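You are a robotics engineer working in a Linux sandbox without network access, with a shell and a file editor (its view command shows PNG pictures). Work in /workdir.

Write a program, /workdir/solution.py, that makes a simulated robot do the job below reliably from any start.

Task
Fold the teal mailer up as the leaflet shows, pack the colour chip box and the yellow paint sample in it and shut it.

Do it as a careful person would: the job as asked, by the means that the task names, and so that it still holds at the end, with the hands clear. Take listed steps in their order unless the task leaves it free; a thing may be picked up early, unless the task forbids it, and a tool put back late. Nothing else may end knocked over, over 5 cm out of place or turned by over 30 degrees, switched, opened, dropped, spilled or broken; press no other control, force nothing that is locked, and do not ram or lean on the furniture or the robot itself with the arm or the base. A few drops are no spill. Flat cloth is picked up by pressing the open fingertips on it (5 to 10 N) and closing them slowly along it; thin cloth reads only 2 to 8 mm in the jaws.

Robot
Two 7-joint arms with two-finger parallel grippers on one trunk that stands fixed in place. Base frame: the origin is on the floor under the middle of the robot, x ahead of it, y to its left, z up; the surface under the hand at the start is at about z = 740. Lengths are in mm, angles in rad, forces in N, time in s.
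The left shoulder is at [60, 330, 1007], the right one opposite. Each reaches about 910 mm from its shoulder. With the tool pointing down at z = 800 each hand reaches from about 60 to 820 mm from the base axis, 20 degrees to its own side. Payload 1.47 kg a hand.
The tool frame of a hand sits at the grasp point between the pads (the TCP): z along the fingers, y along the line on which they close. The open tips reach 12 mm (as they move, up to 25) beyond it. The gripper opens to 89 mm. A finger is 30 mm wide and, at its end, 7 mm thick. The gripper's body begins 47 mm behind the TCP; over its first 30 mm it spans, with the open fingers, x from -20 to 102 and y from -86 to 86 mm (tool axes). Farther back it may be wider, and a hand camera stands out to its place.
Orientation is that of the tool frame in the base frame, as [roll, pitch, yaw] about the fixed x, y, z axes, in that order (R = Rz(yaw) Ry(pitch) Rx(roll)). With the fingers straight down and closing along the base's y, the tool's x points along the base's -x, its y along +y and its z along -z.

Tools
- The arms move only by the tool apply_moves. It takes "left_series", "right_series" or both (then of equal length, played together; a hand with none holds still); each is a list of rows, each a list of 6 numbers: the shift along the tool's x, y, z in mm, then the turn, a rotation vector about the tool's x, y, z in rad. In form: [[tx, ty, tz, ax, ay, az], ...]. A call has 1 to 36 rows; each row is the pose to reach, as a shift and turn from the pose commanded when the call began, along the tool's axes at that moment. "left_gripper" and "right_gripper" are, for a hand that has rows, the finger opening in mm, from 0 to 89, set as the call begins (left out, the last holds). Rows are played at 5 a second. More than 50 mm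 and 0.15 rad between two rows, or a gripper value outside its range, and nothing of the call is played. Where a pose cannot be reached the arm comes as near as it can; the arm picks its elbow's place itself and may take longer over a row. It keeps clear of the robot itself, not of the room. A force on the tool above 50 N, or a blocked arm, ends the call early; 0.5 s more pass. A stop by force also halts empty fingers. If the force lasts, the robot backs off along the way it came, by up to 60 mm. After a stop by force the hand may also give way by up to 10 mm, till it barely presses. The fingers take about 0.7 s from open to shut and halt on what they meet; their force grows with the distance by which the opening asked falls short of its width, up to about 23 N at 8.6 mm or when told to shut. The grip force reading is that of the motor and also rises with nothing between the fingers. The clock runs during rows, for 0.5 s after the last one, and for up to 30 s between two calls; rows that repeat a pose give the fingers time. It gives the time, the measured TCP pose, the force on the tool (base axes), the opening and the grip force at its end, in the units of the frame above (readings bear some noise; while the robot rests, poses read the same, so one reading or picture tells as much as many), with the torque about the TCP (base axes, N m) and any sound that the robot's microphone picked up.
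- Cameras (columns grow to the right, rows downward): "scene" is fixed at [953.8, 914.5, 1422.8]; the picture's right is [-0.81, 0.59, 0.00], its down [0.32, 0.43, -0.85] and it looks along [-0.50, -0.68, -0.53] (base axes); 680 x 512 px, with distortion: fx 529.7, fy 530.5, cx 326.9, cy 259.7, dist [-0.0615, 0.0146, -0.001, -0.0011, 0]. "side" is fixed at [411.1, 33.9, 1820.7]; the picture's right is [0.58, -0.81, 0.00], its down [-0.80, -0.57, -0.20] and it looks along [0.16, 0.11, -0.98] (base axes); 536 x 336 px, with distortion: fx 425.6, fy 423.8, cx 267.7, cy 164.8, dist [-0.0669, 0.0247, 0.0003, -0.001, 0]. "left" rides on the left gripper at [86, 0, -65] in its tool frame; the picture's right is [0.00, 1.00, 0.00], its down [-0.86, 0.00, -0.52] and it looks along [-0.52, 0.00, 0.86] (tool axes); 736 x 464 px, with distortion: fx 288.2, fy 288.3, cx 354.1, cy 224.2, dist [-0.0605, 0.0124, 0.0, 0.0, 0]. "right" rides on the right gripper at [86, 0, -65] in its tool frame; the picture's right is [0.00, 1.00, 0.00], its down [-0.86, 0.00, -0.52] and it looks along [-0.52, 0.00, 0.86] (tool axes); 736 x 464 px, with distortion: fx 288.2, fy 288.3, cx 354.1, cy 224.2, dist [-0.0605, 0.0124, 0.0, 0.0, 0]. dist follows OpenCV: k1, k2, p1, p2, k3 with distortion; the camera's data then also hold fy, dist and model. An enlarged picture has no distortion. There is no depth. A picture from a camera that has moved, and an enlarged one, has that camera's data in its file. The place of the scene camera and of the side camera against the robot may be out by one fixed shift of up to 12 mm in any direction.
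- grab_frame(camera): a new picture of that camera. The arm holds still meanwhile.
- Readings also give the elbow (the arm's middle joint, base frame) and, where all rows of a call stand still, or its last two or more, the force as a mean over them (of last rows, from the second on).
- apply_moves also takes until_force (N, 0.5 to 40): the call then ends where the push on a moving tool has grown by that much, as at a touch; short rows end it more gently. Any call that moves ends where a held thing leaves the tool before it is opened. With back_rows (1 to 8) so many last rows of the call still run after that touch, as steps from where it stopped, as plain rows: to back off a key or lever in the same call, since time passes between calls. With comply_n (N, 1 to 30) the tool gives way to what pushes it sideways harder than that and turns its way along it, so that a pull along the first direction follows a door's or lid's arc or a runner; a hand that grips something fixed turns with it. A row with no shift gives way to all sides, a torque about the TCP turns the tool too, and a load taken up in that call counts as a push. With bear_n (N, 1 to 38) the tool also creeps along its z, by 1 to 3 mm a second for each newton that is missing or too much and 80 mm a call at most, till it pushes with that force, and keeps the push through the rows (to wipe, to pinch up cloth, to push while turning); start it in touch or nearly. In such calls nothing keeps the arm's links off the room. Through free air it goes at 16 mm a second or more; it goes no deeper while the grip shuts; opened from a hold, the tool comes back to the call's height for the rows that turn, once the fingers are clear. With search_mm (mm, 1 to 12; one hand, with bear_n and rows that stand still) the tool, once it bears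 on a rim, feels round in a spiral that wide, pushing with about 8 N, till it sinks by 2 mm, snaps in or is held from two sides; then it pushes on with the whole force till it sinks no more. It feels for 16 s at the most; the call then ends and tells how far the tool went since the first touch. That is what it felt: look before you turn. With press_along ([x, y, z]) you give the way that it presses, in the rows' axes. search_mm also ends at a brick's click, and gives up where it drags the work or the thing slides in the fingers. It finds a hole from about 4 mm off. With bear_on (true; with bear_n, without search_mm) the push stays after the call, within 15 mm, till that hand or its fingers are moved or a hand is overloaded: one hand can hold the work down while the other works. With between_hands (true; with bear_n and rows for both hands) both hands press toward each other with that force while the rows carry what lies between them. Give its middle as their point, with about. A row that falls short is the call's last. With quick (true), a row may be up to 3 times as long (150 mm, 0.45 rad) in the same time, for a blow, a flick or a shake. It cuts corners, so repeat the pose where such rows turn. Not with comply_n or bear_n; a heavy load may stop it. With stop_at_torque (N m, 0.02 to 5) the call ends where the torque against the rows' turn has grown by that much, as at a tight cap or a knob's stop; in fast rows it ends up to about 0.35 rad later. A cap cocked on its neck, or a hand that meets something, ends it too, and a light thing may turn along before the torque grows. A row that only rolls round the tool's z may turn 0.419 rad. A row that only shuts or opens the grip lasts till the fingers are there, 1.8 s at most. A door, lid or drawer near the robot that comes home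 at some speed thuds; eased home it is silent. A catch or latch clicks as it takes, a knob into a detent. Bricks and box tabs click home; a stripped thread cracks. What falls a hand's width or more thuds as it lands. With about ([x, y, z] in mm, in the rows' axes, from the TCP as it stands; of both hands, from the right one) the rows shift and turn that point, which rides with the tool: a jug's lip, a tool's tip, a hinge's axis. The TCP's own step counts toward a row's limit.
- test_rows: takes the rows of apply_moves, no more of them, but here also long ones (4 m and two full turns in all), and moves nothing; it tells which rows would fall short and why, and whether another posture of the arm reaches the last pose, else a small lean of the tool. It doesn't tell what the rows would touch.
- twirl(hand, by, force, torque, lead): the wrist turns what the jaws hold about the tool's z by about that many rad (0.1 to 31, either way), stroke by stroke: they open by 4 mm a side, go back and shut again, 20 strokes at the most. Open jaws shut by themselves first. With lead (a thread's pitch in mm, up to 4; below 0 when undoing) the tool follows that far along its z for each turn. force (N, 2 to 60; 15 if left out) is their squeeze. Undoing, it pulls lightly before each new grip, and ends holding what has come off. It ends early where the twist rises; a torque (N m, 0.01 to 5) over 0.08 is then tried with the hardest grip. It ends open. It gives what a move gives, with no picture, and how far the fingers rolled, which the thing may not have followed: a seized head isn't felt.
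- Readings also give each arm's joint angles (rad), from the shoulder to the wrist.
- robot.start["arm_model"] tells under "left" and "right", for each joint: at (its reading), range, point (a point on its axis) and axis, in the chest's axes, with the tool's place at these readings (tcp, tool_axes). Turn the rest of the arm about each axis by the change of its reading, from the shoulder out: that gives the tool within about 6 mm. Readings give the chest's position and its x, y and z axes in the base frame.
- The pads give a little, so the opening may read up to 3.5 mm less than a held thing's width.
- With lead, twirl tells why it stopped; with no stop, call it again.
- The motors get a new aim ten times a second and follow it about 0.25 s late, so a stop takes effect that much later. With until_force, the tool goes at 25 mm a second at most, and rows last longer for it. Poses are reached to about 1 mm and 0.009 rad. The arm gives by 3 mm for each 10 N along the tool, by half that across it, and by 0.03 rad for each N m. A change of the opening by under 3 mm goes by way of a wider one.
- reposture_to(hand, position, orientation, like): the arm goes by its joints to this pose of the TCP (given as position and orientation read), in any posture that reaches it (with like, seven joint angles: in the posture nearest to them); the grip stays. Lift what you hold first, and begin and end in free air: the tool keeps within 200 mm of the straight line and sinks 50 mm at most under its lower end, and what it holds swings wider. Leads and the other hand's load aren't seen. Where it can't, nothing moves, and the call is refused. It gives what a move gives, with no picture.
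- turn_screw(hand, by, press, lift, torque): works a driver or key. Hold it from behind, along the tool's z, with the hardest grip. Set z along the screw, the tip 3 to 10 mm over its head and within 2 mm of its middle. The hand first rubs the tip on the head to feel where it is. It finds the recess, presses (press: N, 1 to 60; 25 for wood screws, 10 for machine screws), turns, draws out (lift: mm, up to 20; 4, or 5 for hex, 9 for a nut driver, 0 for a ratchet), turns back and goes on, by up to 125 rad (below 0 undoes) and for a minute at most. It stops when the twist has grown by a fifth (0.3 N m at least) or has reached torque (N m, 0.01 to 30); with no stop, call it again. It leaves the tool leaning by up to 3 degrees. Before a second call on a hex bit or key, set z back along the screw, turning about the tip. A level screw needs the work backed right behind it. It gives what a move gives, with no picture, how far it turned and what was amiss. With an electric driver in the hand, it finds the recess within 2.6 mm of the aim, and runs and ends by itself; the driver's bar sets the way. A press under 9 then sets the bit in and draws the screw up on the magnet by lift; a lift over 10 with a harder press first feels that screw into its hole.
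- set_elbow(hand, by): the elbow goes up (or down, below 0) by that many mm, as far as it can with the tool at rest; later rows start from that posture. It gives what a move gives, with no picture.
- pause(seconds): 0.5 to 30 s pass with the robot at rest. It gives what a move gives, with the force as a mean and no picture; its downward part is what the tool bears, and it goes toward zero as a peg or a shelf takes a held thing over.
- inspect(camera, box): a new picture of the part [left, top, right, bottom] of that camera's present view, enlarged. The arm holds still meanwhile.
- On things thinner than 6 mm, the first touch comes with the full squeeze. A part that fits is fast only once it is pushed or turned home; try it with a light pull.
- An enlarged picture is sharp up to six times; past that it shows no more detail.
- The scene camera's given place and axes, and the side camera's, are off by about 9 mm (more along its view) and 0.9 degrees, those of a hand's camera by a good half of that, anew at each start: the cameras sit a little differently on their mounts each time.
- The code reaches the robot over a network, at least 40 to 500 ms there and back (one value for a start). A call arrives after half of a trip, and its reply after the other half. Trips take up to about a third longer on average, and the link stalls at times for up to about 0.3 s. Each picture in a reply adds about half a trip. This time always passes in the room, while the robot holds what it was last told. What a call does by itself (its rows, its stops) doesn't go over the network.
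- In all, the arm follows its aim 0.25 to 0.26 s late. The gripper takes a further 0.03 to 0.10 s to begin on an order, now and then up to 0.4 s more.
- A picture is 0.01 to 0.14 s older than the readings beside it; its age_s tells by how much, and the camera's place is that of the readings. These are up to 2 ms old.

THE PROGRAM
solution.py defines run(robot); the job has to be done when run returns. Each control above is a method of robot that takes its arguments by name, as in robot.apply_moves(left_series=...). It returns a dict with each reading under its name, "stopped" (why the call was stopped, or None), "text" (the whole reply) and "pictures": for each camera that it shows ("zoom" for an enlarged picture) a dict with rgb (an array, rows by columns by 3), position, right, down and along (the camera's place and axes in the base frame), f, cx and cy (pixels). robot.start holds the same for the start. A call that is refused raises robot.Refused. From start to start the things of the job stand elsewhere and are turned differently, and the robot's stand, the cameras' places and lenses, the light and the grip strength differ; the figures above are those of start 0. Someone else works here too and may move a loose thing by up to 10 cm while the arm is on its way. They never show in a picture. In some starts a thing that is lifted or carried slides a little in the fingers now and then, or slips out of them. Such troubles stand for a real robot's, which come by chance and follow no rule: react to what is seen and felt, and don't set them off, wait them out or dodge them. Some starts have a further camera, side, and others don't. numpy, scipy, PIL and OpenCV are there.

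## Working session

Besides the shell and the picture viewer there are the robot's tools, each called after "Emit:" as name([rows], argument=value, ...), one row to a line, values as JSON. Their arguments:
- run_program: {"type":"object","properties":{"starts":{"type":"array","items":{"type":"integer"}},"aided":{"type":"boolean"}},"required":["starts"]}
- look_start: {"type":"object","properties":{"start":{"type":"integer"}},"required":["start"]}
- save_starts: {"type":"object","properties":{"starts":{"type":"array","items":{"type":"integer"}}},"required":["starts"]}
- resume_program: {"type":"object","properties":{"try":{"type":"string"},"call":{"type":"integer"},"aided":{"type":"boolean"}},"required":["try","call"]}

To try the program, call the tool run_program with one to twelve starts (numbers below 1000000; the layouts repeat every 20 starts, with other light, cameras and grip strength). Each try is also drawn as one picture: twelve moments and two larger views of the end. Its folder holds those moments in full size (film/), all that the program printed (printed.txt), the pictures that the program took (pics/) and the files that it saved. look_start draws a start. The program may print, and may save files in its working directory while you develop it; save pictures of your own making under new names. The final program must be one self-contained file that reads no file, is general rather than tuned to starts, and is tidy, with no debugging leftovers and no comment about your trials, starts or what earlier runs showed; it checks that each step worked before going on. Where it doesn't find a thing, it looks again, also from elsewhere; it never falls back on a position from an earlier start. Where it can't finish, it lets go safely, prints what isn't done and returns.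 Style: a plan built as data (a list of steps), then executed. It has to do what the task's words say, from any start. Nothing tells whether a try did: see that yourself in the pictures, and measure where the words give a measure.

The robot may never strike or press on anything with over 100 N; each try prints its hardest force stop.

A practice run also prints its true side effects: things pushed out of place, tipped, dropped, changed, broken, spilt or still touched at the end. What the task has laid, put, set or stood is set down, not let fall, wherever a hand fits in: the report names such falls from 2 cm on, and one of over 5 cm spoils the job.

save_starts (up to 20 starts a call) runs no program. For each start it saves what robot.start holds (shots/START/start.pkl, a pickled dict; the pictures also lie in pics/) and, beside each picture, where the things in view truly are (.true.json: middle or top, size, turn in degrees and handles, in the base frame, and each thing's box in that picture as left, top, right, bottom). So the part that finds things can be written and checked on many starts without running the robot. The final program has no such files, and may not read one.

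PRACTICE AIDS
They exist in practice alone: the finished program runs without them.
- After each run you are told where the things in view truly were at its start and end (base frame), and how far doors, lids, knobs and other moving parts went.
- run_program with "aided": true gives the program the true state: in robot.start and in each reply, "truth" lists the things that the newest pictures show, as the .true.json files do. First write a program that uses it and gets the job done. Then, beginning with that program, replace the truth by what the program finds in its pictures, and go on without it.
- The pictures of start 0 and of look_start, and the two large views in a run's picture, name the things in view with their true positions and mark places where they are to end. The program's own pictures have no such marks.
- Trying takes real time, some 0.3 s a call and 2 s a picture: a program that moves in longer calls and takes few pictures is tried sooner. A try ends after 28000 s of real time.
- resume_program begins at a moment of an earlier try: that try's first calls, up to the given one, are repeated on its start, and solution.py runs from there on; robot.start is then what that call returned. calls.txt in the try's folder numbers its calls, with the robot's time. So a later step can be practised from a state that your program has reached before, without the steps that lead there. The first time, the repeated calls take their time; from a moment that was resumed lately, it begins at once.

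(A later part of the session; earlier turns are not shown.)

```bash
cd /workdir; cat dev/f/60_steps.py dev/f/70_plan.py
```

```text
# ---------------------------------------------------------- finding the things and making room

def look_around(job):
    """Finds the flat blank, calibrates the hand cameras on it and finds the goods."""
    eyes = job.eyes
    views = list(eyes.start_views)
    for side in sorted(SIDES, key=lambda hand: abs(job.arms.at[hand][1, 3] - 40)):
        job.arms.reposture(side, pose(axes((0, -0.2 * side, -1), (0, side, 0)), (560, 40 + 180 * side, 980)))
    job.arms.move({}, dict.fromkeys(SIDES, 0), dwell=2)
    views += [eyes.look(side) for side in SIDES]
    job.mailer = eyes.find_blank(views)
    job.stand_by(*SIDES)
    views += [eyes.look(side) for side in SIDES]
    job.mailer = eyes.calibrate(views, job.mailer)
    for good in GOODS:
        job.goods[good] = eyes.find_good(good, views)
    for good in GOODS:
        search_for(job, good)


def search_for(job, good):
    """Looks from other places for a good that has been lost sight of."""
    for x, y in ((480, 330), (480, -300), (620, 250), (620, -220), (500, 40)):
        if job.goods[good] is not None:
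            return
        side = LEFT if y > 0 else RIGHT
        job.arms.fly_to(side, pose(axes((0.3, 0, -1), (1, 0, 0)), (x, y, 1010)), 0, height=1000)
        job.goods[good] = job.eyes.find_good(good, [job.eyes.look(side), *job.eyes.fixed_views()])
        job.stand_by(side, height=1000)
    require(job.goods[good] is not None, f"the {good.name} is nowhere to be seen")


def scooping(mailer, side, x, y, z, width=45):
    """The open hand astride the front wall, with the inner edge of its outer pad at (x, y, z)."""
    c, s = cos_sin(6)
    return mailer @ tool_pose((x, y, z), (0, s, -c), (-side, 0, 0), width, (0, -side * width / 2))


def scoop_choice(mailer):
    """How far a hand must stretch to lift the front wall, which hand it is and where it lifts."""
    front = -mailer[:2, 1]
    sides = SIDES if front[0] > 0.8 else [LEFT if front[1] > 0 else RIGHT]
    return min((stretch(side, scooping(mailer, side, x, -114, 0)), side, x) for side in sides for x in (-28, 28))


def push_needed(mailer):
    """How far the blank has to be pushed by its front edge until that edge is within reach."""
    for distance in range(0, 200, 20):
        if scoop_choice(shifted(mailer, distance * mailer[:3, 1]))[0] <= REACH - 15 * (distance > 0):
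            return distance
    raise Trouble("the front wall is out of reach")


def route_to_workplace(mailer):
    """Poses through which the blank slides, turning where its circle is clear of the leaflet."""
    yaws = np.linspace(yaw_of(mailer), yaw_of(mailer) + wrapped(90 - yaw_of(mailer)), 30)
    turning = [shifted(lying(*TURNING_PLACE, yaw), -turned((0, 0, 1), yaw)[:3, :3] @ MIDDLE) for yaw in yaws]
    return [mailer] + turning + [WORKPLACE]


def in_the_way(job, point):
    """Whether a good that lies here would be met by the sliding blank or by the working hands."""
    x, y, _ = transform(inverse(WORKPLACE), point)
    if abs(x) < 300 and abs(y) < 170:
        return True
    pushed = shifted(job.mailer, push_needed(job.mailer) * job.mailer[:3, 1])
    route = in_rows({0: [job.mailer] + route_to_workplace(pushed)}, 25, 0.2)[0]
    fingers = transform(job.mailer, (0, -130, 0))
    return (np.linalg.norm((point - fingers)[:2]) < 115
            or min(distance_from_blank(transform(inverse(p), point)) for p in route) < 52)


def goods_in_the_way(job):
    return [good for good in GOODS if in_the_way(job, job.goods[good][:3, 3])]


def nearer_hand(place):
    return LEFT if place[1, 3] > WORKPLACE[1, 3] else RIGHT


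def gripping(side, good, place, pitch):
    """The pose that takes a good across its width, the hand leaning toward its camera by pitch."""
    outward = place[:3, 3] - SHOULDER[side]
    camera = place[:3, 0] * np.sign(place[:3, 0] @ outward)
    c, s = cos_sin(pitch)
    along = c * vec(*DOWN) - s * camera
    # For a far good the hand leans back toward the shoulder instead.
    excess = max(0, np.linalg.norm(outward[:2]) - REACH + 10)
    along[:2] += unit(outward[:2]) * min(excess / WRIST, 0.4)
    return tool_pose(raised(place, good.grip_z)[:3, 3], along, camera, good.width)


def pick_up(job, good, pitch, toward_camera=0):
    """Takes a good, looking at it anew on the way down; returns the hand that holds it."""
    arms, side = job.arms, nearer_hand(job.goods[good])
    for height in (100, 45, 45, 45):
        believed = job.goods[good]
        arms.fly_to(side, raised(gripping(side, good, believed, pitch), height), good.width + 28, 790 + height)
        job.goods[good] = job.eyes.find_good(good, [job.eyes.look(side)], near=believed)
        require(job.goods[good] is not None, f"the {good.name} is not where it was")
        if height < 100 and np.linalg.norm((job.goods[good] - believed)[:2, 3]) < 12:
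            break
    grasp = gripping(side, good, job.goods[good], pitch)
    grasp = shifted(grasp, toward_camera * unit(grasp[:3, 0] * (1, 1, 0)))
    arms.go(side, raised(grasp, good.height + 4))
    require(not arms.touch(side, grasp, 6), f"a finger came down on the {good.name}")
    arms.carrying = side
    require(abs(arms.grip(side, 0) - good.width) < 5, f"the fingers did not get the {good.name}")
    return side


def set_down(job, side, good, goal, spare):
    """Lowers a good until it stands, opens the fingers by the spare width and draws them out."""
    arms = job.arms
    arms.go(side, raised(goal, 8), step=15, until_force=12)
    require(arms.touch(side, raised(goal, -6), 2), f"there is nothing under the {good.name}")
    require(arms.at[side][2, 3] < goal[2, 3] + 5, f"the {good.name} does not go all the way down")
    arms.carrying = None
    arms.grip(side, good.width + spare)
    arms.go(side, raised(goal, 40))


def park(job, good, taken):
    """Moves a good to the nearest place beside the work that is not taken."""
    side = nearer_hand(job.goods[good])
    others = [p[:3, 3] for other, p in job.goods.items() if other is not good and p is not None]
    start = job.goods[good][:3, 3]
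    spots = [vec(x, 40 + side * y, TABLE_Z) for x in range(510, 631, 30) for y in range(305, 411, 15)]
    spots.sort(key=lambda spot: np.linalg.norm(spot - start) + abs(spot[0] - 540))
    spot = next((spot for spot in spots
                 if all(np.linalg.norm(spot - other) > 110 for other in others) and not taken(spot)), None)
    require(spot is not None, f"there is no room for the {good.name}")
    side = pick_up(job, good, 0)
    place = lying(spot[0], spot[1], 0)
    goal = gripping(side, good, place, 0)
    passes_close = any(np.linalg.norm(other - p) < 100 for other in others
                       for p in np.linspace(job.arms.tip(side), spot, 10))
    lift = 30 if passes_close else 14
    job.arms.fly_to(side, raised(goal, lift), height=goal[2, 3] + lift)
    set_down(job, side, good, goal, 25)
    job.goods[good] = place
    job.stand_by(side, height=860)


def make_room(job):
    for good in goods_in_the_way(job):
        park(job, good, partial(in_the_way, job))


def push_nearer(job):
    """Pushes the blank toward the robot with both fingertips on its front edge."""
    arms, width = job.arms, 80
    c, s = cos_sin(24)

    def pushing(y, z):
        return job.tool((0, y, z), (0, -s, -c), (0, -1, 0), width, (-PAD, 0))

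    side = min(SIDES, key=lambda hand: stretch(hand, pushing(-118, 0)))
    distance = push_needed(job.mailer)
    arms.fly_to(side, pushing(-118, 12), width, height=880)
    require(arms.touch(side, pushing(-118, -4)), "there is no table beside the front edge")
    z = job.local(arms.tip(side, (-PAD, 0)))[2] - 1.2
    arms.go(side, pushing(-118, z), pushing(distance - 109, z), step=8)
    job.mailer = shifted(job.mailer, distance * job.mailer[:3, 1])
    arms.go(side, pushing(-116, z), pushing(-116, 60))
    job.stand_by(side, height=880)


# ---------------------------------------------------------------------- the front and back wall

def raise_front_wall(job, side, x):
    """One hand holds the floor down; the other gets a pad under the front wall and pinches it."""
    arms = job.arms
    lean = job.mailer[:2, :2].T @ (0, -side)
    lean = unit((lean[0], max(lean[1], 0.55)))
    holding = job.tool((x, 34, BOARD), (*-lean, -1), (*-lean, 1), offset=(-PAD, 0))
    at = partial(scooping, job.mailer, side, x)
    arms.fly({-side: raised(holding, 110), side: at(-114, 100)}, {-side: 0, side: 45}, height=865)
    arms.fly({-side: raised(holding, 12), side: at(-114, 70)})
    arms.hold_down(-side, holding, 25)
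    table = 0

    def on_arc(angle, radius, lower=0, width=45):
        c, s = cos_sin(angle)
        return at(-WALL_Y - radius * c, table + radius * s - lower, width)

    if job.angles["front wall"] < 18:
        # The rubber pad, pressed on the card's edge, takes the edge along and leaves the wall ajar.
        arms.go(side, at(-114, 7))
        if arms.touch(side, at(-114, -4)):
            table = job.local(arms.tip(side, (0, -side * 22.5)))[2] - 0.7
        start = at(-109, table)
        # An arm that pushes toward its own shoulder gives way upward, so it aims that much lower.
        table -= 2.4 * max(0, -job.mailer[:2, 1] @ unit(to_wrist(side, start)))
        arms.go(side, start, on_arc(0, 50), *(on_arc(angle, 50) for angle in range(0, 67, 3)))
        arms.go(side, *(on_arc(angle, 51) for angle in (58, 50, 42, 36)), on_arc(32, 58), on_arc(32, 66),
                at(-112, 25), at(-112, 10))
    first = np.clip(job.angles["front wall"] - 15, 25, 57)
    arms.go(side, *(on_arc(angle, 56, 14) for angle in np.linspace(first, 57, 5)))
    arms.go(side, *(on_arc(angle, 56, lower, 20) for angle, lower in
                    ((57, 14), (57, 14), (66, 16), (75, 19), (84, 22), (90, 25))), grip=20)
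    arms.go(side, pinching_front_wall(job, side, x, 90), grip=0, dwell=4)
    require(1.5 < arms.width(side) < 5.5, "the front wall is not between the fingers")
    arms.go(-side, backed(raised(arms.aim[-side], 15), 110))
    job.stand_by(-side, height=880)


def pinching_front_wall(job, side, x, angle):
    c, s = cos_sin(angle)
    return job.tool((x, -WALL_Y - 31 * c, BOARD / 2 + 31 * s), (0, c, -s), (-side, 0, 0))


def carry_mailer(job, side, route):
    """Slides the mailer over the table by the wall that the hand pinches."""
    grasp = inverse(job.mailer) @ job.arms.aim[side]
    for first in range(0, len(route), 8):
        job.arms.go(side, *(p @ grasp for p in route[first:first + 8]), step=20, turn=0.11)
        job.mailer = route[first:first + 8][-1]
        job.arms.raise_elbow(side)


def fold_front_wall(job):
    """Raises the front wall, slides the blank to the workplace by it and creases it to stand."""
    arms = job.arms
    _, side, x = scoop_choice(job.mailer)
    raise_front_wall(job, side, x)
    if np.greater(gap(job.mailer, WORKPLACE), (25, 0.2)).any():
        carry_mailer(job, side, route_to_workplace(job.mailer))
    else:
        carry_mailer(job, side, [WORKPLACE])
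    pinching = partial(pinching_front_wall, job, side, x)
    for angles in np.linspace(94, 142, 12).reshape(3, 4):
        arms.go(side, *map(pinching, angles))
        arms.raise_elbow(side)
    for depth in (6, 12, 16, 19):
        arms.go(side, raised(pinching(142), -depth), step=3, dwell=2)
        if arms.force(side)[2] > 21:
            break
    arms.go(side, *map(pinching, np.linspace(142, 88, 9)), dwell=1)
    job.angles["front wall"] = 85
    arms.grip(side, 30)
    arms.go(side, raised(arms.aim[side], 60))
    job.stand_by(side, height=900)


def fold_back_wall(job):
    """Lifts the lid by its overhanging end, lays it over and presses the back wall's crease."""
    arms, side = job.arms, LEFT

    def behind(angle, along, lean, clearance=1.5, width=60):
        """The outer finger on the outside of the wall and lid, which stand at the angle."""
        c, s = cos_sin(angle)
        c_lean, s_lean = cos_sin(lean)
        tip = (side * 25, WALL_Y + along * c + clearance * s, BOARD / 2 + along * s - clearance * c)
        return job.tool(tip, (0, -s_lean, -c_lean), (-side, 0, 0), width, (0, side * width / 2))

    holding = job.tool((-side * 172, 0, BOARD), (side * 0.25, 0, -1), (-side, 0, 0), 60, (PAD, 0))
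    arms.fly_to(-side, raised(holding, 12), 60, height=880)
    arms.hold_down(-side, holding, 24)
    first = np.clip(job.angles["back wall"] - 20, 0, 60)
    arms.fly_to(side, behind(first, 232, 30, -58), 60, height=900 + 2.5 * first)
    arms.go(side, behind(first, 232, 30, 21), behind(first, 196, 30, 21), step=15)
    arms.go(side, *(behind(angle, 196 - min(angle, 60) / 6, np.interp(angle, (0, 90, 135), (30, 22, 45)))
                    for angle in np.linspace(first, 135, 24)))
    arms.go(side, behind(135, 165, 52), behind(135, 135, 55, 6), step=15)
    arms.go(side, behind(135, 125, 50, 8, 0), grip=0, dwell=2)
    root = behind(138, 48, 40, 7, 0)
    arms.go(side, behind(136, 70, 45, 8, 0), root, step=15)
    for depth in (8, 14, 20, 25):
        arms.go(side, shifted(root, job.mailer[:3, :3] @ (0, -0.3 * depth, -depth)), step=3, dwell=2)
        if arms.force(side)[2] > 22:
            break
    job.angles["back wall"] = 87
    arms.go(side, root, behind(125, 70, 50, 9, 0), behind(110, 90, 55, 9, 0), behind(90, 110, 55, 12, 0),
            behind(70, 130, 45, 30, 0), step=20)
    arms.go(side, behind(70, 150, 15, 45, 0), job.sidelong(side, 230, 130, 200, 10))
    arms.go(-side, raised(arms.aim[-side], 10), raised(arms.aim[-side], 80))
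    job.stand_by(*SIDES, height=880)


# ------------------------------------------------------------------------ the ears and side walls

def pinching_corner(job, side, angle):
    """The hand takes the front wall near its own end, leaning out of the other hand's way."""
    c, s = cos_sin(angle)
    c_lean, s_lean = cos_sin(25)
    up_the_wall = vec(0, -c, s)
    tip = vec(side * 38, -WALL_Y, BOARD / 2) + 30 * up_the_wall
    return job.tool(tip, -(c_lean * up_the_wall + vec(side * s_lean, 0, 0)), (side, 0, 0))


def hold_front_wall(job, side):
    arms = job.arms
    pinching = pinching_corner(job, side, np.clip(job.angles["front wall"], 80, 90))
    arms.fly_to(side, backed(pinching, 60), 40, height=880)
    arms.go(side, pinching, step=20)
    require(1.5 < arms.grip(side, 0) < 5.5, "the front wall is not between the fingers")
    arms.go(side, pinching_corner(job, side, 90))
    if np.greater(gap(job.mailer, WORKPLACE), (12, 0.07)).any():
        carry_mailer(job, side, [WORKPLACE])


def release_front_wall(job, side):
    job.arms.grip(side, 30)
    job.arms.go(side, backed(pinching_corner(job, side, 90), 70))


def sweep_flap(job, side, end, hinge, z, lean, over):
    """With shut fingers, folds an upright flap round its hinge to the over angle and lets it go.

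    The flap is at the back (end +1) or at the front (end -1), and points outward along X.
    """
    def at(dx, dy, dz=0):
        return job.sidelong(side, hinge[0] + BOARD + dx, end * (hinge[1] + dy + PAD), z + dz, lean)

    def folded_to(angle):
        c, s = cos_sin(angle)
        return at(36 * c, -36 * s - 31.5)

    round_the_hinge = ((36, 2), (35, -10), (29, -25), (17, -38), (8, -52), (1, -60), (-8, -63))
    job.arms.go(side, at(75, 24, 25), at(36, 24), step=30)
    job.arms.go(side, *(at(*p) for p in round_the_hinge), *map(folded_to, np.linspace(120, over, 6)),
                step=12, dwell=1)
    job.arms.go(side, *map(folded_to, np.linspace(over, 105, 5)), at(45, -63), at(75, -63, 25), step=20)


def fold_ears(job, side):
    hold_front_wall(job, -side)
    square_back_wall(job, side)
    sweep_flap(job, side, 1, (79.7, 54), 20, 55, 165)
    sweep_flap(job, side, -1, (79.7, 51.5), 20, 55, 165)
    job.arms.go(side, *(job.sidelong(side, x, 0, z, 55) for x, z in ((120, 22), (68, 22), (120, 22), (165, 60))),
                step=15)
    job.angles.update({named("front ear", side): 88, named("back ear", side): 88, "back wall": 76})
    release_front_wall(job, -side)
    job.stand_by(*SIDES, height=880)


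def square_back_wall(job, side):
    """Pushes the back wall upright by the lid's wing, or its ear would catch the side wall."""
    if job.angles["back wall"] >= 83:
        return
    job.arms.go(side, *(job.sidelong(side, x, 105, 95, 55) for x in (165, 102)), step=30)
    job.arms.go(side, *(job.sidelong(side, x, y, 95, 55) for x, y in ((102, 52), (102, 80), (165, 80))), step=12)
    job.angles["back wall"] = 85


def roll_side_wall(job, side):
    """Raises a side wall and rolls it over the ears, between the two fingers, into its slot."""
    arms = job.arms

    def forming(x, z, lean, width=54):
        """The open hand with the inner edge of its inner pad at (x, z)."""
        return job.sidelong(side, x, -8, z, lean, width, (0, side * width / 2))

    def tilted(angle):
        return job.moved(holding, turned((0, -side, 0), angle, vec(-side * (SIDE_X + 1.5), 0, 0)))

    hold_front_wall(job, -side)
    holding = arms.aim[-side]
    square_back_wall(job, side)
    # The holding hand tips the mailer, so that the other gets a finger under the flap.
    arms.go(side, forming(235, 75, 55), grip=54)
    arms.go(-side, *map(tilted, np.linspace(2, 20, 6)))
    arms.go(side, forming(215, 58, 55), forming(172, 58, 55), step=20)
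    arms.go(-side, *map(tilted, np.linspace(18, 0, 8)))
    way = []
    for angle in range(37, 87, 7):
        c, s = cos_sin(angle)
        way.append(forming(SIDE_X + 102 * c, BOARD / 2 + 102 * s, np.interp(angle, (55, 90), (55, 45))))
    for angle in range(10, 91, 10):
        c, s = cos_sin(angle)
        share = angle / 90
        radius = 45 - 7 * share
        way.append(forming(86 - 10 * share - radius * s, 60 + 1.5 * share + radius * c, 45 - 20 * share))
    arms.go(side, *way)
    for angle, lean in ((105, 20), (120, 15), (132, 10), (143, 6)):
        c, s = cos_sin(angle)
        x, z = 76 - 38 * s + 1.5 * c, 60 + 38 * c + 1.5 * s
        width = (89 - x) / cos_sin(lean)[0]
        arms.go(side, forming(x, z, lean, width), grip=width, dwell=1)
    arms.go(side, forming(54, 20, 3, 34), forming(55, 8, 0, 34), grip=34, step=5, dwell=1)
    for x, width in ((75, 24), (78, 16), (79.5, 0)):
        arms.go(side, forming(x, 8, 0, 0), grip=width, dwell=2)
    require(arms.width(side) < 4 * BOARD, "the side wall does not close over the ears")
    arms.grip(side, 30)
    arms.go(side, raised(arms.aim[side], 80))
    seat_side_wall(job, side)
    job.angles.update({named(part, side): 90 for part in ("front ear", "back ear", *SIDE_WALL)})
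    job.angles.update({"front wall": 89, "back wall": 86})
    release_front_wall(job, -side)
    job.stand_by(*SIDES, height=880)


def seat_side_wall(job, side):
    """Presses on top of the rolled wall, so that its tab clicks home."""
    def pressing(z):
        return job.tool((side * 80, -8, z), (-side * 0.2, 0.2, -1), (0, -1, 0))

    job.arms.go(side, pressing(75), grip=0, dwell=2)
    for z in (62, 58, 55, 52):
        job.arms.go(side, pressing(z), step=4, dwell=1)
        if job.arms.force(side)[2] > 14:
            break
    job.arms.go(side, pressing(100))


# -------------------------------------------------------------------------------------- packing

PACKING_PITCH = 10      # keeps the hand off the upright lid


def pack(job, good):
    arms = job.arms
    search_for(job, good)
    side = nearer_hand(job.goods[good])
    if stretch(side, gripping(side, good, job.goods[good], PACKING_PITCH)) > REACH - 15:
        park(job, good, lambda spot: False)
    side = pick_up(job, good, PACKING_PITCH)
    c, s = cos_sin(PACKING_PITCH)

    def inside(x, z, width=good.width, y=4):
        return job.tool((x, y, z), (0, s, -c), (0, -1, 0), width)

    low, high = good.grip_z + BOARD, good.grip_z + 72
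    beside = inside(side * 190, good.grip_z + 14, y=-10)
    arms.fly_to(side, beside, height=beside[2, 3])
    arms.go(side, inside(side * 170, high, y=-10), inside(good.set_x, high, y=-10), inside(good.set_x, high))
    require(abs(arms.width(side) - good.width) < 5, f"the {good.name} has turned in the fingers")
    set_down(job, side, good, inside(good.set_x, low), 7)
    if good.final_x != good.set_x:
        start, end = good.set_x - good.width / 2 - 14, good.final_x - good.width / 2 - 7
        arms.go(side, inside(start, 45, 0), grip=0, dwell=2)
        arms.go(side, inside(start, 9, 0), inside(end, 9, 0), inside(end - 5, 9, 0), step=10)
    arms.go(side, inside(0, 85, y=-5), inside(side * 150, 130, y=-15))
    job.goods[good] = job.mailer @ lying(good.final_x, 4, 90, BOARD)
    job.stand_by(side)


# -------------------------------------------------------------------------------------- the lid

LID_HINGE = vec(54.5, 60)       # its Y and Z once the side walls hold the back wall


def pinching_tuck(job, side, lid, tuck, down=0):
    """The hand takes the tuck flap from above; lid and tuck are the angles of their creases."""
    c_lean, s_lean = cos_sin(22)
    up_the_wall, up_the_lid, up_the_flap = (vec(0, *cos_sin(86 + a)) for a in (0, lid, lid + tuck))
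    crease = vec(side * 15, WALL_Y, BOARD / 2) + HEIGHT * up_the_wall + (LID - down) * up_the_lid
    along = -(c_lean * up_the_flap + vec(side * s_lean, 0, 0))
    return job.tool(crease + 14 * up_the_flap, along, (side, 0, 0))


def hold_tuck(job, side):
    arms = job.arms
    pinching = pinching_tuck(job, side, job.angles["back wall"] + job.angles["lid"] - 86, job.angles["tuck flap"])
    arms.fly_to(side, backed(pinching, 70), 60, height=1000)
    arms.go(side, pinching, step=20)
    require(1.5 < arms.grip(side, 0) < 5.5, "the tuck flap is not between the fingers")
    arms.go(side, pinching_tuck(job, side, 4, 0, down=2))


def fold_wing(job, side):
    hold_tuck(job, -side)
    sweep_flap(job, side, 1, (71.7, 55.6), 112, 62, 167)
    job.angles[named("wing", side)] = 93
    job.arms.grip(-side, 40)
    job.arms.go(-side, backed(pinching_tuck(job, -side, 4, 0), 70))
    job.stand_by(side)
    job.stand_by(-side, height=1000)


def hold_rim(job, side):
    """Presses the shut fingers on the front wall's rim."""
    arms = job.arms
    arms.go(side, job.sidelong(side, 160, -54, 110, 55), *(job.sidelong(side, 56, -54, z, 55) for z in (80, 72)))
    require(arms.touch(side, job.sidelong(side, 56, -54, 55, 55), 3), "the front wall is not under the hand")
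    arms.go(side, raised(arms.aim[side], -4), step=2, dwell=1)


def release_rim(job, side):
    job.arms.go(side, raised(job.arms.aim[side], 10), job.sidelong(side, 150, -54, 100, 55))


def fold_tuck(job):
    """Creases the tuck flap only a little past square, since its spring is to hold the lid shut."""
    arms, side = job.arms, LEFT
    hold_rim(job, -side)
    hold_tuck(job, side)
    arms.go(side, *(pinching_tuck(job, side, 4 - 42 * u, 105 * u) for u in np.linspace(0, 1, 12)), dwell=1)
    arms.go(side, *(pinching_tuck(job, side, 38 * (u * u - 1), 105 - 53 * u) for u in np.linspace(0, 1, 7)),
            dwell=1)
    job.angles.update({"lid": -11, "tuck flap": 55})
    arms.grip(side, 22)
    arms.go(side, backed(pinching_tuck(job, side, 0, 52), 50))
    release_rim(job, -side)
    job.stand_by(-side)
    job.stand_by(side, height=1000)


def on_lid(opening, along):
    """Y and Z of a point on the outside of the lid, which stands open by an angle."""
    c, s = cos_sin(opening)
    return LID_HINGE + along * vec(-c, s) + BOARD / 2 * vec(s, c)


def on_tuck(opening, tuck, along):
    c, s = cos_sin(opening)
    c_flap, s_flap = cos_sin(opening - tuck)
    return LID_HINGE + LID * vec(-c, s) + along * vec(-c_flap, s_flap) + BOARD / 2 * vec(s_flap, c_flap)


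def shut_lid(job):
    """One finger pushes the lid down while the other bends the tuck flap in behind the front wall."""
    arms, side, width = job.arms, LEFT, 48

    def pushing(point, lean, opened=width):
        c, s = cos_sin(lean)
        return job.tool((0, *point), (0, -s, -c), (side, 0, 0), opened, (0, -side * opened / 2))

    def forming(opening, tuck):
        front = on_tuck(opening, tuck, 34)
        back = min((on_lid(opening, along) for along in np.arange(20, 98, 0.25)),
                   key=lambda point: abs(np.linalg.norm(point - front) - width))
        return pushing(back, np.degrees(np.arctan2(front[1] - back[1], back[0] - front[0])))

    def backing(x, y, z):
        return job.tool((-side * x, y, z), (side * 0.56, -0.56, -0.61), (-side, -1, 0), offset=(PAD, -side * 5))

    first = np.clip(194 - job.angles["back wall"] - job.angles["lid"], 58, 125)
    hold_rim(job, -side)
    arms.fly_to(side, raised(pushing(on_lid(first, 88), 30, 72), 75), 72, height=1000)
    arms.go(side, *(pushing(on_lid(opening, 88), 30, 72) for opening in np.linspace(first, 58, 11)))
    arms.go(side, pushing(on_lid(56, 82), 28), grip=width, dwell=1)
    arms.go(side, forming(54, 56), forming(48, 62), step=6)
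    # From here on the mailer is pushed backward, so the other hand stands behind it.
    release_rim(job, -side)
    arms.go(-side, job.sidelong(-side, 170, 60, 100, 55))
    arms.fly_to(-side, backing(130, 100, 70))
    arms.go(-side, backing(30, 85, 50), backing(0, 70, 42), backing(0, 54, 42), step=20)
    for opening, tuck in ((42, 75), (38, 92), (36, 110), (30, 108), (24, 104)):
        arms.go(side, forming(opening, tuck), step=4, dwell=1)
    for opening, lean in ((18, -16), (12, -9), (6, -2), (0, 6), (-7, 12)):
        arms.go(side, pushing(on_lid(opening, 53), lean), step=4, turn=0.05, dwell=1)
    job.angles.update({"lid": 90, "tuck flap": 88})
    arms.move({side: [raised(arms.aim[side], 60)], -side: [backing(50, 104, 82)]}, step=15)
    arms.go(-side, backing(150, 104, 100))
    job.stand_by(*SIDES, height=880)


# ------------------------------------------------------------------------------------- the plan

# An action is repeated until its check holds. "creases" are those that the action changes.
Step = namedtuple("Step", "goal action check creases")
TRIES = 4


def creases_within(low, high, *creases):
    return lambda job: all(low <= job.angles[crease] <= high for crease in creases)


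def crease_step(goal, action, low, high, *creases):
    return Step(goal, action, creases_within(low, high, *creases), creases)


def ears_step(side):
    return crease_step(f"fold in the {HAND[side]} ears", partial(fold_ears, side=side), 72, 115,
                       named("front ear", side), named("back ear", side))


def side_wall_step(side):
    return crease_step(f"roll in the {HAND[side]} side wall", partial(roll_side_wall, side=side), 72, 108,
                       *(named(part, side) for part in SIDE_WALL))


def wing_step(side):
    return crease_step(f"fold the lid's {HAND[side]} wing", partial(fold_wing, side=side), 84, 115,
                       named("wing", side))


def packing_step(good):
    def is_inside(job):
        place = job.goods[good]
        return place is not None and (np.abs(job.local(place[:3, 3])[:2]) < (55, 25)).all()

    return Step(f"pack the {good.name}", partial(pack, good=good), is_inside, ())


PLAN = [
    Step("find the mailer and the goods", look_around, lambda job: len(job.goods) == len(GOODS), ()),
    Step("move the goods out of the way", make_room, lambda job: not goods_in_the_way(job), ()),
    Step("bring the front wall within reach", push_nearer, lambda job: not push_needed(job.mailer), ()),
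    crease_step("fold up the front wall", fold_front_wall, 74, 110, "front wall"),
    crease_step("fold up the back wall", fold_back_wall, 76, 110, "back wall"),
    ears_step(RIGHT),
    ears_step(LEFT),
    side_wall_step(LEFT),
    side_wall_step(RIGHT),
    packing_step(SAMPLE),
    packing_step(CHIP_BOX),
    wing_step(LEFT),
    wing_step(RIGHT),
    crease_step("fold the tuck flap", fold_tuck, 40, 75, "tuck flap"),
    crease_step("shut the lid", shut_lid, 82, 100, "lid"),
]


def take_stock(job, step):
    """Looks at the mailer and the goods after an action."""
    views = job.survey(step.creases)
    for good in job.goods:
        job.goods[good] = job.eyes.find_good(good, views, near=job.goods[good])


def carry_out(job, step):
    """Tries a step until its check holds; tells whether it does."""
    for _ in range(TRIES):
        try:
            if step.check(job):
                return True
            step.action(job)
        except Trouble as trouble:
            print(f"Trying to {step.goal}: {trouble}.")
            job.clear_hands()
        take_stock(job, step)
    return step.check(job)


def run(robot):
    job = Job(robot)
    for index, step in enumerate(PLAN):
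        try:
            done = carry_out(job, step)
        except Trouble as trouble:
            print(f"Giving up: {trouble}.")
            done = False
        if not done:
            print("Not done: " + "; ".join(later.goal for later in PLAN[index:]) + ".")
            return
    print("The mailer is folded, packed and shut.")
```

```bash
cd /workdir; cat dev/build.sh; cat dev/vt.py; cat dev/vs.py; cat dev/l.sh; cat dev/x.sh; ls dev; ls runs/049_start0
```

```text
#!/bin/bash
# usage: build.sh [addon files in dev/]  -> solution.py
cd /workdir
cat dev/f/[1-7]*.py > solution.py
for a in "$@"; do cat dev/$a.py >> solution.py; done
python3 -m py_compile solution.py && wc -l solution.py
"""offline vision test: vt.py RUN... ; env D=1 draws"""
import sys,os,glob,time,pickle; sys.path.insert(0,'/workdir/dev')
import numpy as np, cv2
from vs import sheet
exec(''.join(open(f).read() for f in sorted(glob.glob('/workdir/dev/f/[1-4]*.py'))))
SHORT = (('outer wall', 'h1'), ('wall top', 'h2'), ('inner wall', 'h3'), ('front ear', 'fe'), ('back ear', 'be'), ('front wall', 'FW'), ('back wall', 'BW'), ('tuck flap', 'tuck'), ('left ', 'L'), ('right ', 'R'))
def short(n):
    for a,b in SHORT: n=n.replace(a,b)
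    return n
def our_name(n): return n[12:].replace('lid wing','wing').replace('left','@').replace('right','left').replace('@','right')
def true_pose(T):
    m=T.get('teal mailer')
    if not m: return None
    ys=[m['yaw']]
    for k,o in (('front wall',180),('back wall',0),('right outer wall',-90),('left outer wall',90),('lid',0),('tuck flap',0)):
        t=T.get('teal mailer '+k)
        if t and t['stamp']==m['stamp']: ys.append(m['yaw']+wrapped(heading(t['axis'])-o-m['yaw']))
    return lying(*m['centre'][:2],np.mean(ys))
def true_angles(s): return {our_name(k):t['now'] for k,t in s['truth'].items() if 'now' in t and t['stamp']==s['moves']}
def err(p,t):
    if t is None or p is None: return 'None' if p is None else f"[{p[0,3]:.1f},{p[1,3]:.1f},{yaw_of(p):.1f}]"
    d=inverse(t)@p; return f"({d[0,3]:4.1f},{d[1,3]:4.1f},{yaw_of(d):4.1f})"
def draw(view,rgb,shape,z=2):
    im=cv2.resize(np.ascontiguousarray(rgb),None,fx=z,fy=z,interpolation=cv2.INTER_CUBIC); poses=shape.poses()
    _,R,_,o=view.draw(poses)
    for p,k in zip(R,o):
        cv2.circle(im,tuple(np.int32(((p+.5)*z-.5)*16)),16 if k else 8,(255,0,0) if k else (255,255,0),-1,cv2.LINE_AA,4)
    return im
def load(f):
    D=pickle.load(open(f+'/shots.pkl','rb')); return D,D['shots']
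def calib(D,S,say=True):
    e=Eyes(None,D['start']['pictures']); hand=[s for s in S if s['label'].startswith('find') and s['camera'] in('left','right')][:4]
    V=e.start_views+[View(s['camera'],s['picture'],e.corrections) for s in hand]
    t=time.time(); m0=e.find_blank(V[:-2]); t1=time.time(); m=e.calibrate(V,m0); T=true_pose(D['start']['truth'])
    if say: print('coarse',err(m0,T),'fine',err(m,T),f"share {DEBUG['share']:.2f} {t1-t:.1f}s {time.time()-t1:.1f}s",*[k[0]+str(np.round(v,1).tolist()).replace(' ','') for k,v in e.corrections.items() if k in('left','right')])
    return e,m,V,[p['rgb'] for p in D['start']['pictures'].values()]+[s['picture']['rgb'] for s in hand]
def surveys(S):
    for i in range(4,len(S)-1):
        if S[i]['camera']=='left' and S[i+1]['camera']=='right' and S[i]['moves']==S[i+1]['moves']: yield i
def creases_of(l):
    s=LEFT if 'left' in l else RIGHT
    for k,v in (('up the front',['front wall']),('up the back',['back wall']),('ears',[named('front ear',s),named('back ear',s)]),('side wall',[named(p,s) for p in("outer wall","wall top","inner wall")]),('wing',[named('wing',s)]),('tuck',['tuck flap']),('shut',['lid'])):
        if k in l: return v
    return []
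if __name__=='__main__':
  for r in sys.argv[1:]:
    for f in sorted(glob.glob(f'/workdir/runs/{r}*')):
        D,S=load(f); print(f[14:],end=' '); e,m,V,rgbs=calib(D,S); ims=[]; lab=[]
        if os.environ.get('C'):
            if os.environ.get('D'): sheet([draw(v,r,Shape(m,dict.fromkeys(PANELS,0.))) for v,r in zip(V,rgbs)],2,900)
            continue
        for i in surveys(S):
            V=[View(s['camera'],s['picture'],e.corrections) for s in S[i:i+2]]; t=time.time()
            sh=e.measure_mailer(V,S[i]['mailer'],S[i]['angles'],creases_of(S[i]['label']))
            sc=S[i+2] if i+2<len(S) and S[i+2]['camera']=='scene' else S[i+1]; A=true_angles(sc)
            print(f"{i:3d} {S[i]['label'][-14:]:14s}",err(sh.mailer,true_pose(sc['truth'])),f"{DEBUG['share']:.2f} {time.time()-t:.1f}s",' '.join(f"{short(k)}={v:.0f}"+(f"({v-A[k]:+.0f})" if k in A else '') for k,v in sh.angles.items() if (k in A and abs(v-A[k])>3.5) or k in creases_of(S[i]['label']) or (k not in A and abs(v-S[i]['angles'][k])>3.5)))
            if str(i) in os.environ.get('D','').split(','): ims+=[draw(v,s['picture']['rgb'],sh) for v,s in zip(V,S[i:i+2])]; lab+=[i,i+1]
        if ims: sheet(ims,2,900,lab)
import pickle,numpy as np,cv2,glob
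from PIL import Image,ImageDraw
def load(run): return pickle.load(open(glob.glob(f'/workdir/runs/{run}*/shots.pkl')[0],'rb'))
def sheet(ims,cols,w,labels=None,f='/workdir/v/a.jpg'):
    ims=[Image.fromarray(np.ascontiguousarray(i).astype(np.uint8)).convert('RGB') for i in ims]
    h=max(int(i.height*w/i.width) for i in ims); rows=(len(ims)+cols-1)//cols
    W=Image.new('RGB',(cols*w,rows*h))
    for k,i in enumerate(ims):
        j=i.resize((w,int(i.height*w/i.width)),Image.LANCZOS)
        if labels is not None: ImageDraw.Draw(j).text((4,4),str(labels[k]),fill=(255,255,0))
        W.paste(j,((k%cols)*w,(k//cols)*h))
    W.save(f,quality=92)
#!/bin/bash
# l.sh RUN [from to]  : show log
d=/workdir/runs/$1; [ -d $d ] || d=$(ls -d /workdir/runs/$1* | tail -1)
if [ -z "$2" ]; then grep -E '^(==|   true|   !|Try|Giv|Not|The)' $d/log.txt | sed 's/\.0\b//g; s/, /,/g' | cut -c1-210
else awk -v a=$2 -v b=$3 '{ if ($1 ~ /^[0-9]+$/) n=$1; if (n>=a && n<=b) print }' $d/log.txt | sed 's/\.0\b//g; s/, /,/g' | cut -c1-180; fi
#!/bin/bash
# x.sh STATE.pkl [addons] <<EOF  (body of def exp(job): ...)  -> solution.py for resume_program
cd /workdir; st=$1; shift
python3 - "$st" > /tmp/xhead.py <<'P'
import sys,pickle,base64
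print("\nimport base64\nSTATE = pickle.loads(base64.b64decode(%r))" % base64.b64encode(open(sys.argv[1],'rb').read()))
print('''
def go_on(job, goal):
    for step in PLAN[[s.goal.startswith(goal) for s in PLAN].index(True):]:
        if not carry_out(job, step): print("Not done:", step.goal); return
def tr(job, *names):
    job.arms.call('grab_frame', camera='scene'); a = true_angles()
    print(DEV['ncall'], xy(true_pose()), angs({k: v for k, v in a.items() if not names or k in names}), *[f"{HAND[s][0]}{np.round(job.local(job.arms.tip(s)), 1).tolist()}F{np.round(job.mailer[:3, :3].T @ job.arms.force(s), 1).tolist()}w{job.arms.width(s)}" for s in SIDES])
def _run(robot):
    robot.start.setdefault('pictures', {})
    job = Job(robot); job.mailer = STATE['mailer']; job.angles = STATE['angles']; job.goods = {g: STATE['goods'][g.name] for g in GOODS}
    if STATE.get('eyes') is not None: job.eyes.correction = STATE['eyes']
    exp(job)
def exp(job):
    arms = job.arms''')
P
cat /tmp/xhead.py > dev/xx.py; sed 's/^/    /' >> dev/xx.py
dev/build.sh "$@" xx
aid.py
build.sh
f
geo.py
l.sh
lib0.py
log.py
mk.sh
mock.py
ortho.py
p.sh
sheet.py
st.py
stop.py
vs.py
vt.py
x.sh
xx.py
calls.txt
film
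film.png
log.txt
pics
printed.txt
shots.pkl
solution.py
state_109.pkl
state_13.pkl
state_130.pkl
state_151.pkl
state_185.pkl
state_218.pkl
state_253.pkl
state_28.pkl
state_286.pkl
state_319.pkl
state_44.pkl
state_80.pkl
```

```bash
cd /workdir; cat dev/log.py dev/aid.py; time python3 dev/vt.py 049_start12 049_start4
```

```text
# ---- DEV: logging, dumps -------------------------------------------------------------------
import pickle, time as _time
DEV = dict(truth={}, shots=[], label='', job=None, elbow=0, log=open('log.txt', 'w'), seen=set(), t0=_time.process_time(), ncall=0)
SHORT = (('outer wall', 'h1'), ('wall top', 'h2'), ('inner wall', 'h3'), ('front ear', 'fe'), ('back ear', 'be'), ('front wall', 'FW'), ('back wall', 'BW'), ('tuck flap', 'tuck'), ('left ', 'L'), ('right ', 'R'))
def LOG(*a):
    print(*a, file=DEV['log'], flush=True)
def short(n):
    for a, b in SHORT: n = n.replace(a, b)
    return n
def our_name(n):
    n = n[12:].replace('lid wing', 'wing')
    return n.replace('left', '@').replace('right', 'left').replace('@', 'right')
def true_angles():
    return {our_name(k): t['now'] for k, t in DEV['truth'].items() if 'now' in t and k.startswith('teal mailer ')}
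def true_pose():
    m = DEV['truth'].get('teal mailer')
    if not m: return None
    ys = [m['yaw']]
    for k, o in (('front wall', 180), ('back wall', 0), ('right outer wall', -90), ('left outer wall', 90), ('lid', 0), ('tuck flap', 0)):
        t = DEV['truth'].get('teal mailer ' + k)
        if t and t['stamp'] == m['stamp']: ys.append(m['yaw'] + wrapped(heading(t['axis']) - o - m['yaw']))
    return lying(*m['centre'][:2], np.mean(ys))
def true_good(g):
    t = DEV['truth'].get(g.name)
    return t and lying(*t['centre'][:2], t['yaw'], t['foot_top_z'][0])
def xy(p):
    return 'None' if p is None else f"({p[0,3]:.1f},{p[1,3]:.1f},{yaw_of(p):.1f})"
def angs(a):
    return ' '.join(f"{short(k)}={v:.0f}" for k, v in a.items() if abs(v) > 3.5)
_note = Arms.note
def note(self, reply):
    _note(self, reply)
    tr = reply.get('truth')
    if tr:
        for t in (tr['things'] if isinstance(tr, dict) else tr):
            DEV['truth'][t['name']] = dict(t, stamp=DEV.get('moves', 0))
    for ln in reply.get('text', '').split('\n'):
        if ln.startswith('heard') or ('out of reach' in ln and not ln.endswith('row 1')) or (ln.startswith('stopped') and 'changed by as much' not in ln): LOG('   !', DEV['ncall'], ln[:170])
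    if 'right_elbow' in reply: DEV['elbow'] = min(DEV['elbow'], reply['right_elbow'][1])
    return reply
Arms.note = note
_call = Arms.call
def call(self, control, **a):
    DEV['ncall'] += 1
    if control not in ('grab_frame', 'inspect'): DEV['moves'] = DEV.get('moves', 0) + 1
    before = self.reading
    r = _call(self, control, **a)
    job = DEV['job']
    if control == 'set_elbow':
        LOG('   elbow', a['hand'], np.round(before[a['hand'] + '_elbow']), np.round(r[a['hand'] + '_elbow']), r['stopped'] or '')
    if control == 'apply_moves' and job is not None and job.mailer is not None:
        o = ''
        for s in SIDES:
            if HAND[s] + '_series' in a or np.linalg.norm(self.force(s)) > 2.5:
                o += f" {HAND[s][0].upper()}{np.round(job.local(self.tip(s)), 1).tolist()} F{np.round(job.mailer[:3, :3].T @ self.force(s), 1).tolist()} w{self.width(s)} q6={self.joints(s)[5]:.1f}"
        import sys
        f = sys._getframe(1); names = []
        while f and f.f_code.co_name != 'carry_out':
            if f.f_code.co_name not in ('move', 'go', 'call', 'fly_to'): names.append(f.f_code.co_name)
            f = f.f_back
        LOG(f"  {DEV['ncall']} {'<'.join(names[:2])}{o} E{r['right_elbow'][1]:.0f}")
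    if control == 'grab_frame':
        DEV['shots'].append(dict(label=DEV['label'], camera=a['camera'], picture=r['pictures'][a['camera']], moves=DEV['moves'] if 'moves' in DEV else 0,
                                 at=dict(self.at), width={s: self.width(s) for s in SIDES}, truth=dict(DEV['truth']), ncall=DEV['ncall'],
                                 mailer=None if job is None else job.mailer, angles=None if job is None else dict(job.angles)))
    return r
Arms.call = call
_fly = Arms.fly
def fly(self, goals, *a, **k):
    n = DEV['ncall']; _fly(self, goals, *a, **k)
    LOG('   fly err', [np.round(self.at[s][:3, 3] - g[:3, 3], 1).tolist() for s, g in goals.items()])
_init = Job.__init__
def init(self, robot):
    _init(self, robot); DEV['job'] = self
    DEV['start'] = dict(pictures=robot.start['pictures'], at=dict(self.arms.at), truth=dict(DEV['truth']))
Job.__init__ = init
_stock = take_stock
def take_stock(job, step):
    _stock(job, step)
    o = f"== {step.goal} call {DEV['ncall']} t={job.arms.reading['time_s']:.0f} cpu={_time.process_time() - DEV['t0']:.0f} E{DEV['elbow']:.0f} clicks {job.arms.clicks} M{xy(job.mailer)} {angs(job.angles)} | " + ' '.join(xy(p) for p in job.goods.values())
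    LOG(o); DEV['elbow'] = 0
    if DEV['truth']: LOG(f"   true M{xy(true_pose())} {angs(true_angles())} | " + ' '.join(xy(true_good(g)) for g in GOODS))
    with open(f"state_{DEV['ncall']}.pkl", 'wb') as f: pickle.dump(dict(mailer=job.mailer, angles=job.angles, goods={g.name: p for g, p in job.goods.items()}, eyes=getattr(job.eyes, 'correction', None), goal=step.goal), f)
_carry = carry_out
def carry_out(job, step):
    DEV['label'] = step.goal
    if DEV.get('stop') and step.goal.startswith(DEV['stop']): return False
    return _carry(job, step)
_print = print
def print(*a, **k):
    if 'file' not in k: _print(*a, file=DEV['log'], flush=True)
    _print(*a, **k)
_run = run
def run(robot):
    try:
        _run(robot)
    finally:
        with open('shots.pkl', 'wb') as f: pickle.dump(dict(start=DEV.get('start'), shots=DEV['shots']), f)


# ---- DEV: truth in place of vision ---------------------------------------------------------
def _unused(): pass
class Eyes:
    def __init__(self, arms, pictures):
        self.arms = arms; self.start_views = []
    def look(self, side):
        self.arms.call('grab_frame', camera=HAND[side])
    def fixed_views(self):
        self.arms.call('grab_frame', camera='scene'); return []
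    def find_blank(self, views): return true_pose()
    def calibrate(self, views, m=None): return true_pose()
    def find_good(self, good, views, near=None): return true_good(good)
    def measure_mailer(self, views, mailer, angles, changed):
        self.fixed_views()
        fresh = {our_name(k): t['now'] for k, t in DEV['truth'].items() if 'now' in t and t['stamp'] == DEV['moves']}
        return true_pose(), {**angles, **fresh}
049_start12 coarse ( 0.9, 0.4, 1.0) fine (-2.1,-0.2,-0.1) share 0.86 1.2s 4.1s l[3.3,7.9,-10.7,0.1,-0.3,0.1] r[-2.5,-0.2,-8.5,0.3,0.4,-0.1]
  4  and the goods (-2.4,-0.2,-0.1) 0.81 0.4s 
  9 out of the way (-2.3,-0.0,-0.1) 0.81 0.4s 
 12 the front wall ( 0.1, 2.2, 0.2) 0.72 1.4s FW=81(-2) Lh1=-3(-4)
 15  the back wall (-0.1, 2.1,-0.2) 0.79 1.4s BW=85
 18 the right ears ( 0.2, 0.9,-0.1) 0.83 2.3s Rfe=82(-3) Rbe=83(-1)
 21  the left ears (-0.3, 0.9,-0.1) 0.82 2.3s Lfe=86(-1) Lbe=84(+1) Rfe=81(-4)
 24 left side wall (-0.8, 1.4,-0.2) 0.77 3.4s Lh1=90(+1) Lh2=53(-36) Lh3=119(+29) Rh1=2(-4)
 27 ight side wall (-1.1, 1.7,-0.1) 0.80 3.0s Rh1=91(+2) Rh2=47(-37) Rh3=124(+28)
 32 w paint sample (-1.2, 1.8,-0.1) 0.78 0.4s 
 37 olour chip box (-1.4, 1.8,-0.1) 0.78 0.4s 
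 40 id's left wing (-1.3, 2.0,-0.4) 0.77 1.3s FW=94 Lwing=90(+0)
 43 d's right wing (-1.2, 1.7, 0.3) 0.74 1.3s FW=94 Rwing=50(-39)
 46  the tuck flap (-1.2, 1.7,-0.2) 0.77 1.3s tuck=52
 49 shut the lid   (-1.3, 1.6,-0.1) 0.81 1.3s BW=91 lid=119(+28)
049_start4 coarse (-1.7,-3.2, 0.1) fine ( 0.3,-0.8, 0.1) share 0.86 1.2s 4.2s l[-0.8,-4.3,-8.1,-0.6,0.3,-0.5] r[3.9,0.6,-6.3,0.3,0.6,0.2]
  4  and the goods ( 0.1,-0.7, 0.1) 0.82 0.4s 
  7 the front wall ( 0.9, 2.2,-0.1) 0.78 1.3s FW=79(-2) tuck=4
 10  the back wall ( 0.9, 1.1, 0.4) 0.75 1.4s BW=85 Rbe=-6(+6)
 13 the right ears ( 1.3, 2.0, 0.1) 0.80 2.3s Rfe=86(+1) Rbe=87(+2)
 16  the left ears ( 1.2, 1.8,-0.0) 0.76 2.2s Lfe=89(+1) Lbe=67(+2)
 19  the left ears ( 1.3, 1.5, 0.1) 0.72 2.2s Lfe=-3(-92) Lbe=92(+4)
 22 left side wall ( 0.4, 1.9, 0.8) 0.74 3.2s Lh1=90(+0) Lh2=51(-39) Lh3=119(+30)
 25 ight side wall ( 2.9, 1.4, 0.3) 0.70 3.2s Rh1=92(+3) Rh2=36(-51) Rh3=130(+38)
 32 w paint sample ( 1.1, 1.3, 0.2) 0.62 0.4s 
 37 olour chip box ( 1.9, 1.3, 0.3) 0.70 0.4s 
 40 id's left wing ( 2.8, 2.0, 0.2) 0.60 1.8s FW=94 Lwing=53(-37)
 43 d's right wing ( 0.6, 1.9, 0.0) 0.60 1.3s Rwing=69(-18)
 46  the tuck flap ( 2.2, 2.4, 0.3) 0.68 1.4s FW=85 tuck=50
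 49 shut the lid   ( 3.2, 1.4, 0.4) 0.71 1.6s BW=93 lid=83
real	0m57.876s
user	1m1.802s
sys	0m1.179s
```

```bash
cd /workdir; D=24,43,49 python3 dev/vt.py 049_start12 >/dev/null
```

```text
(no output)
```

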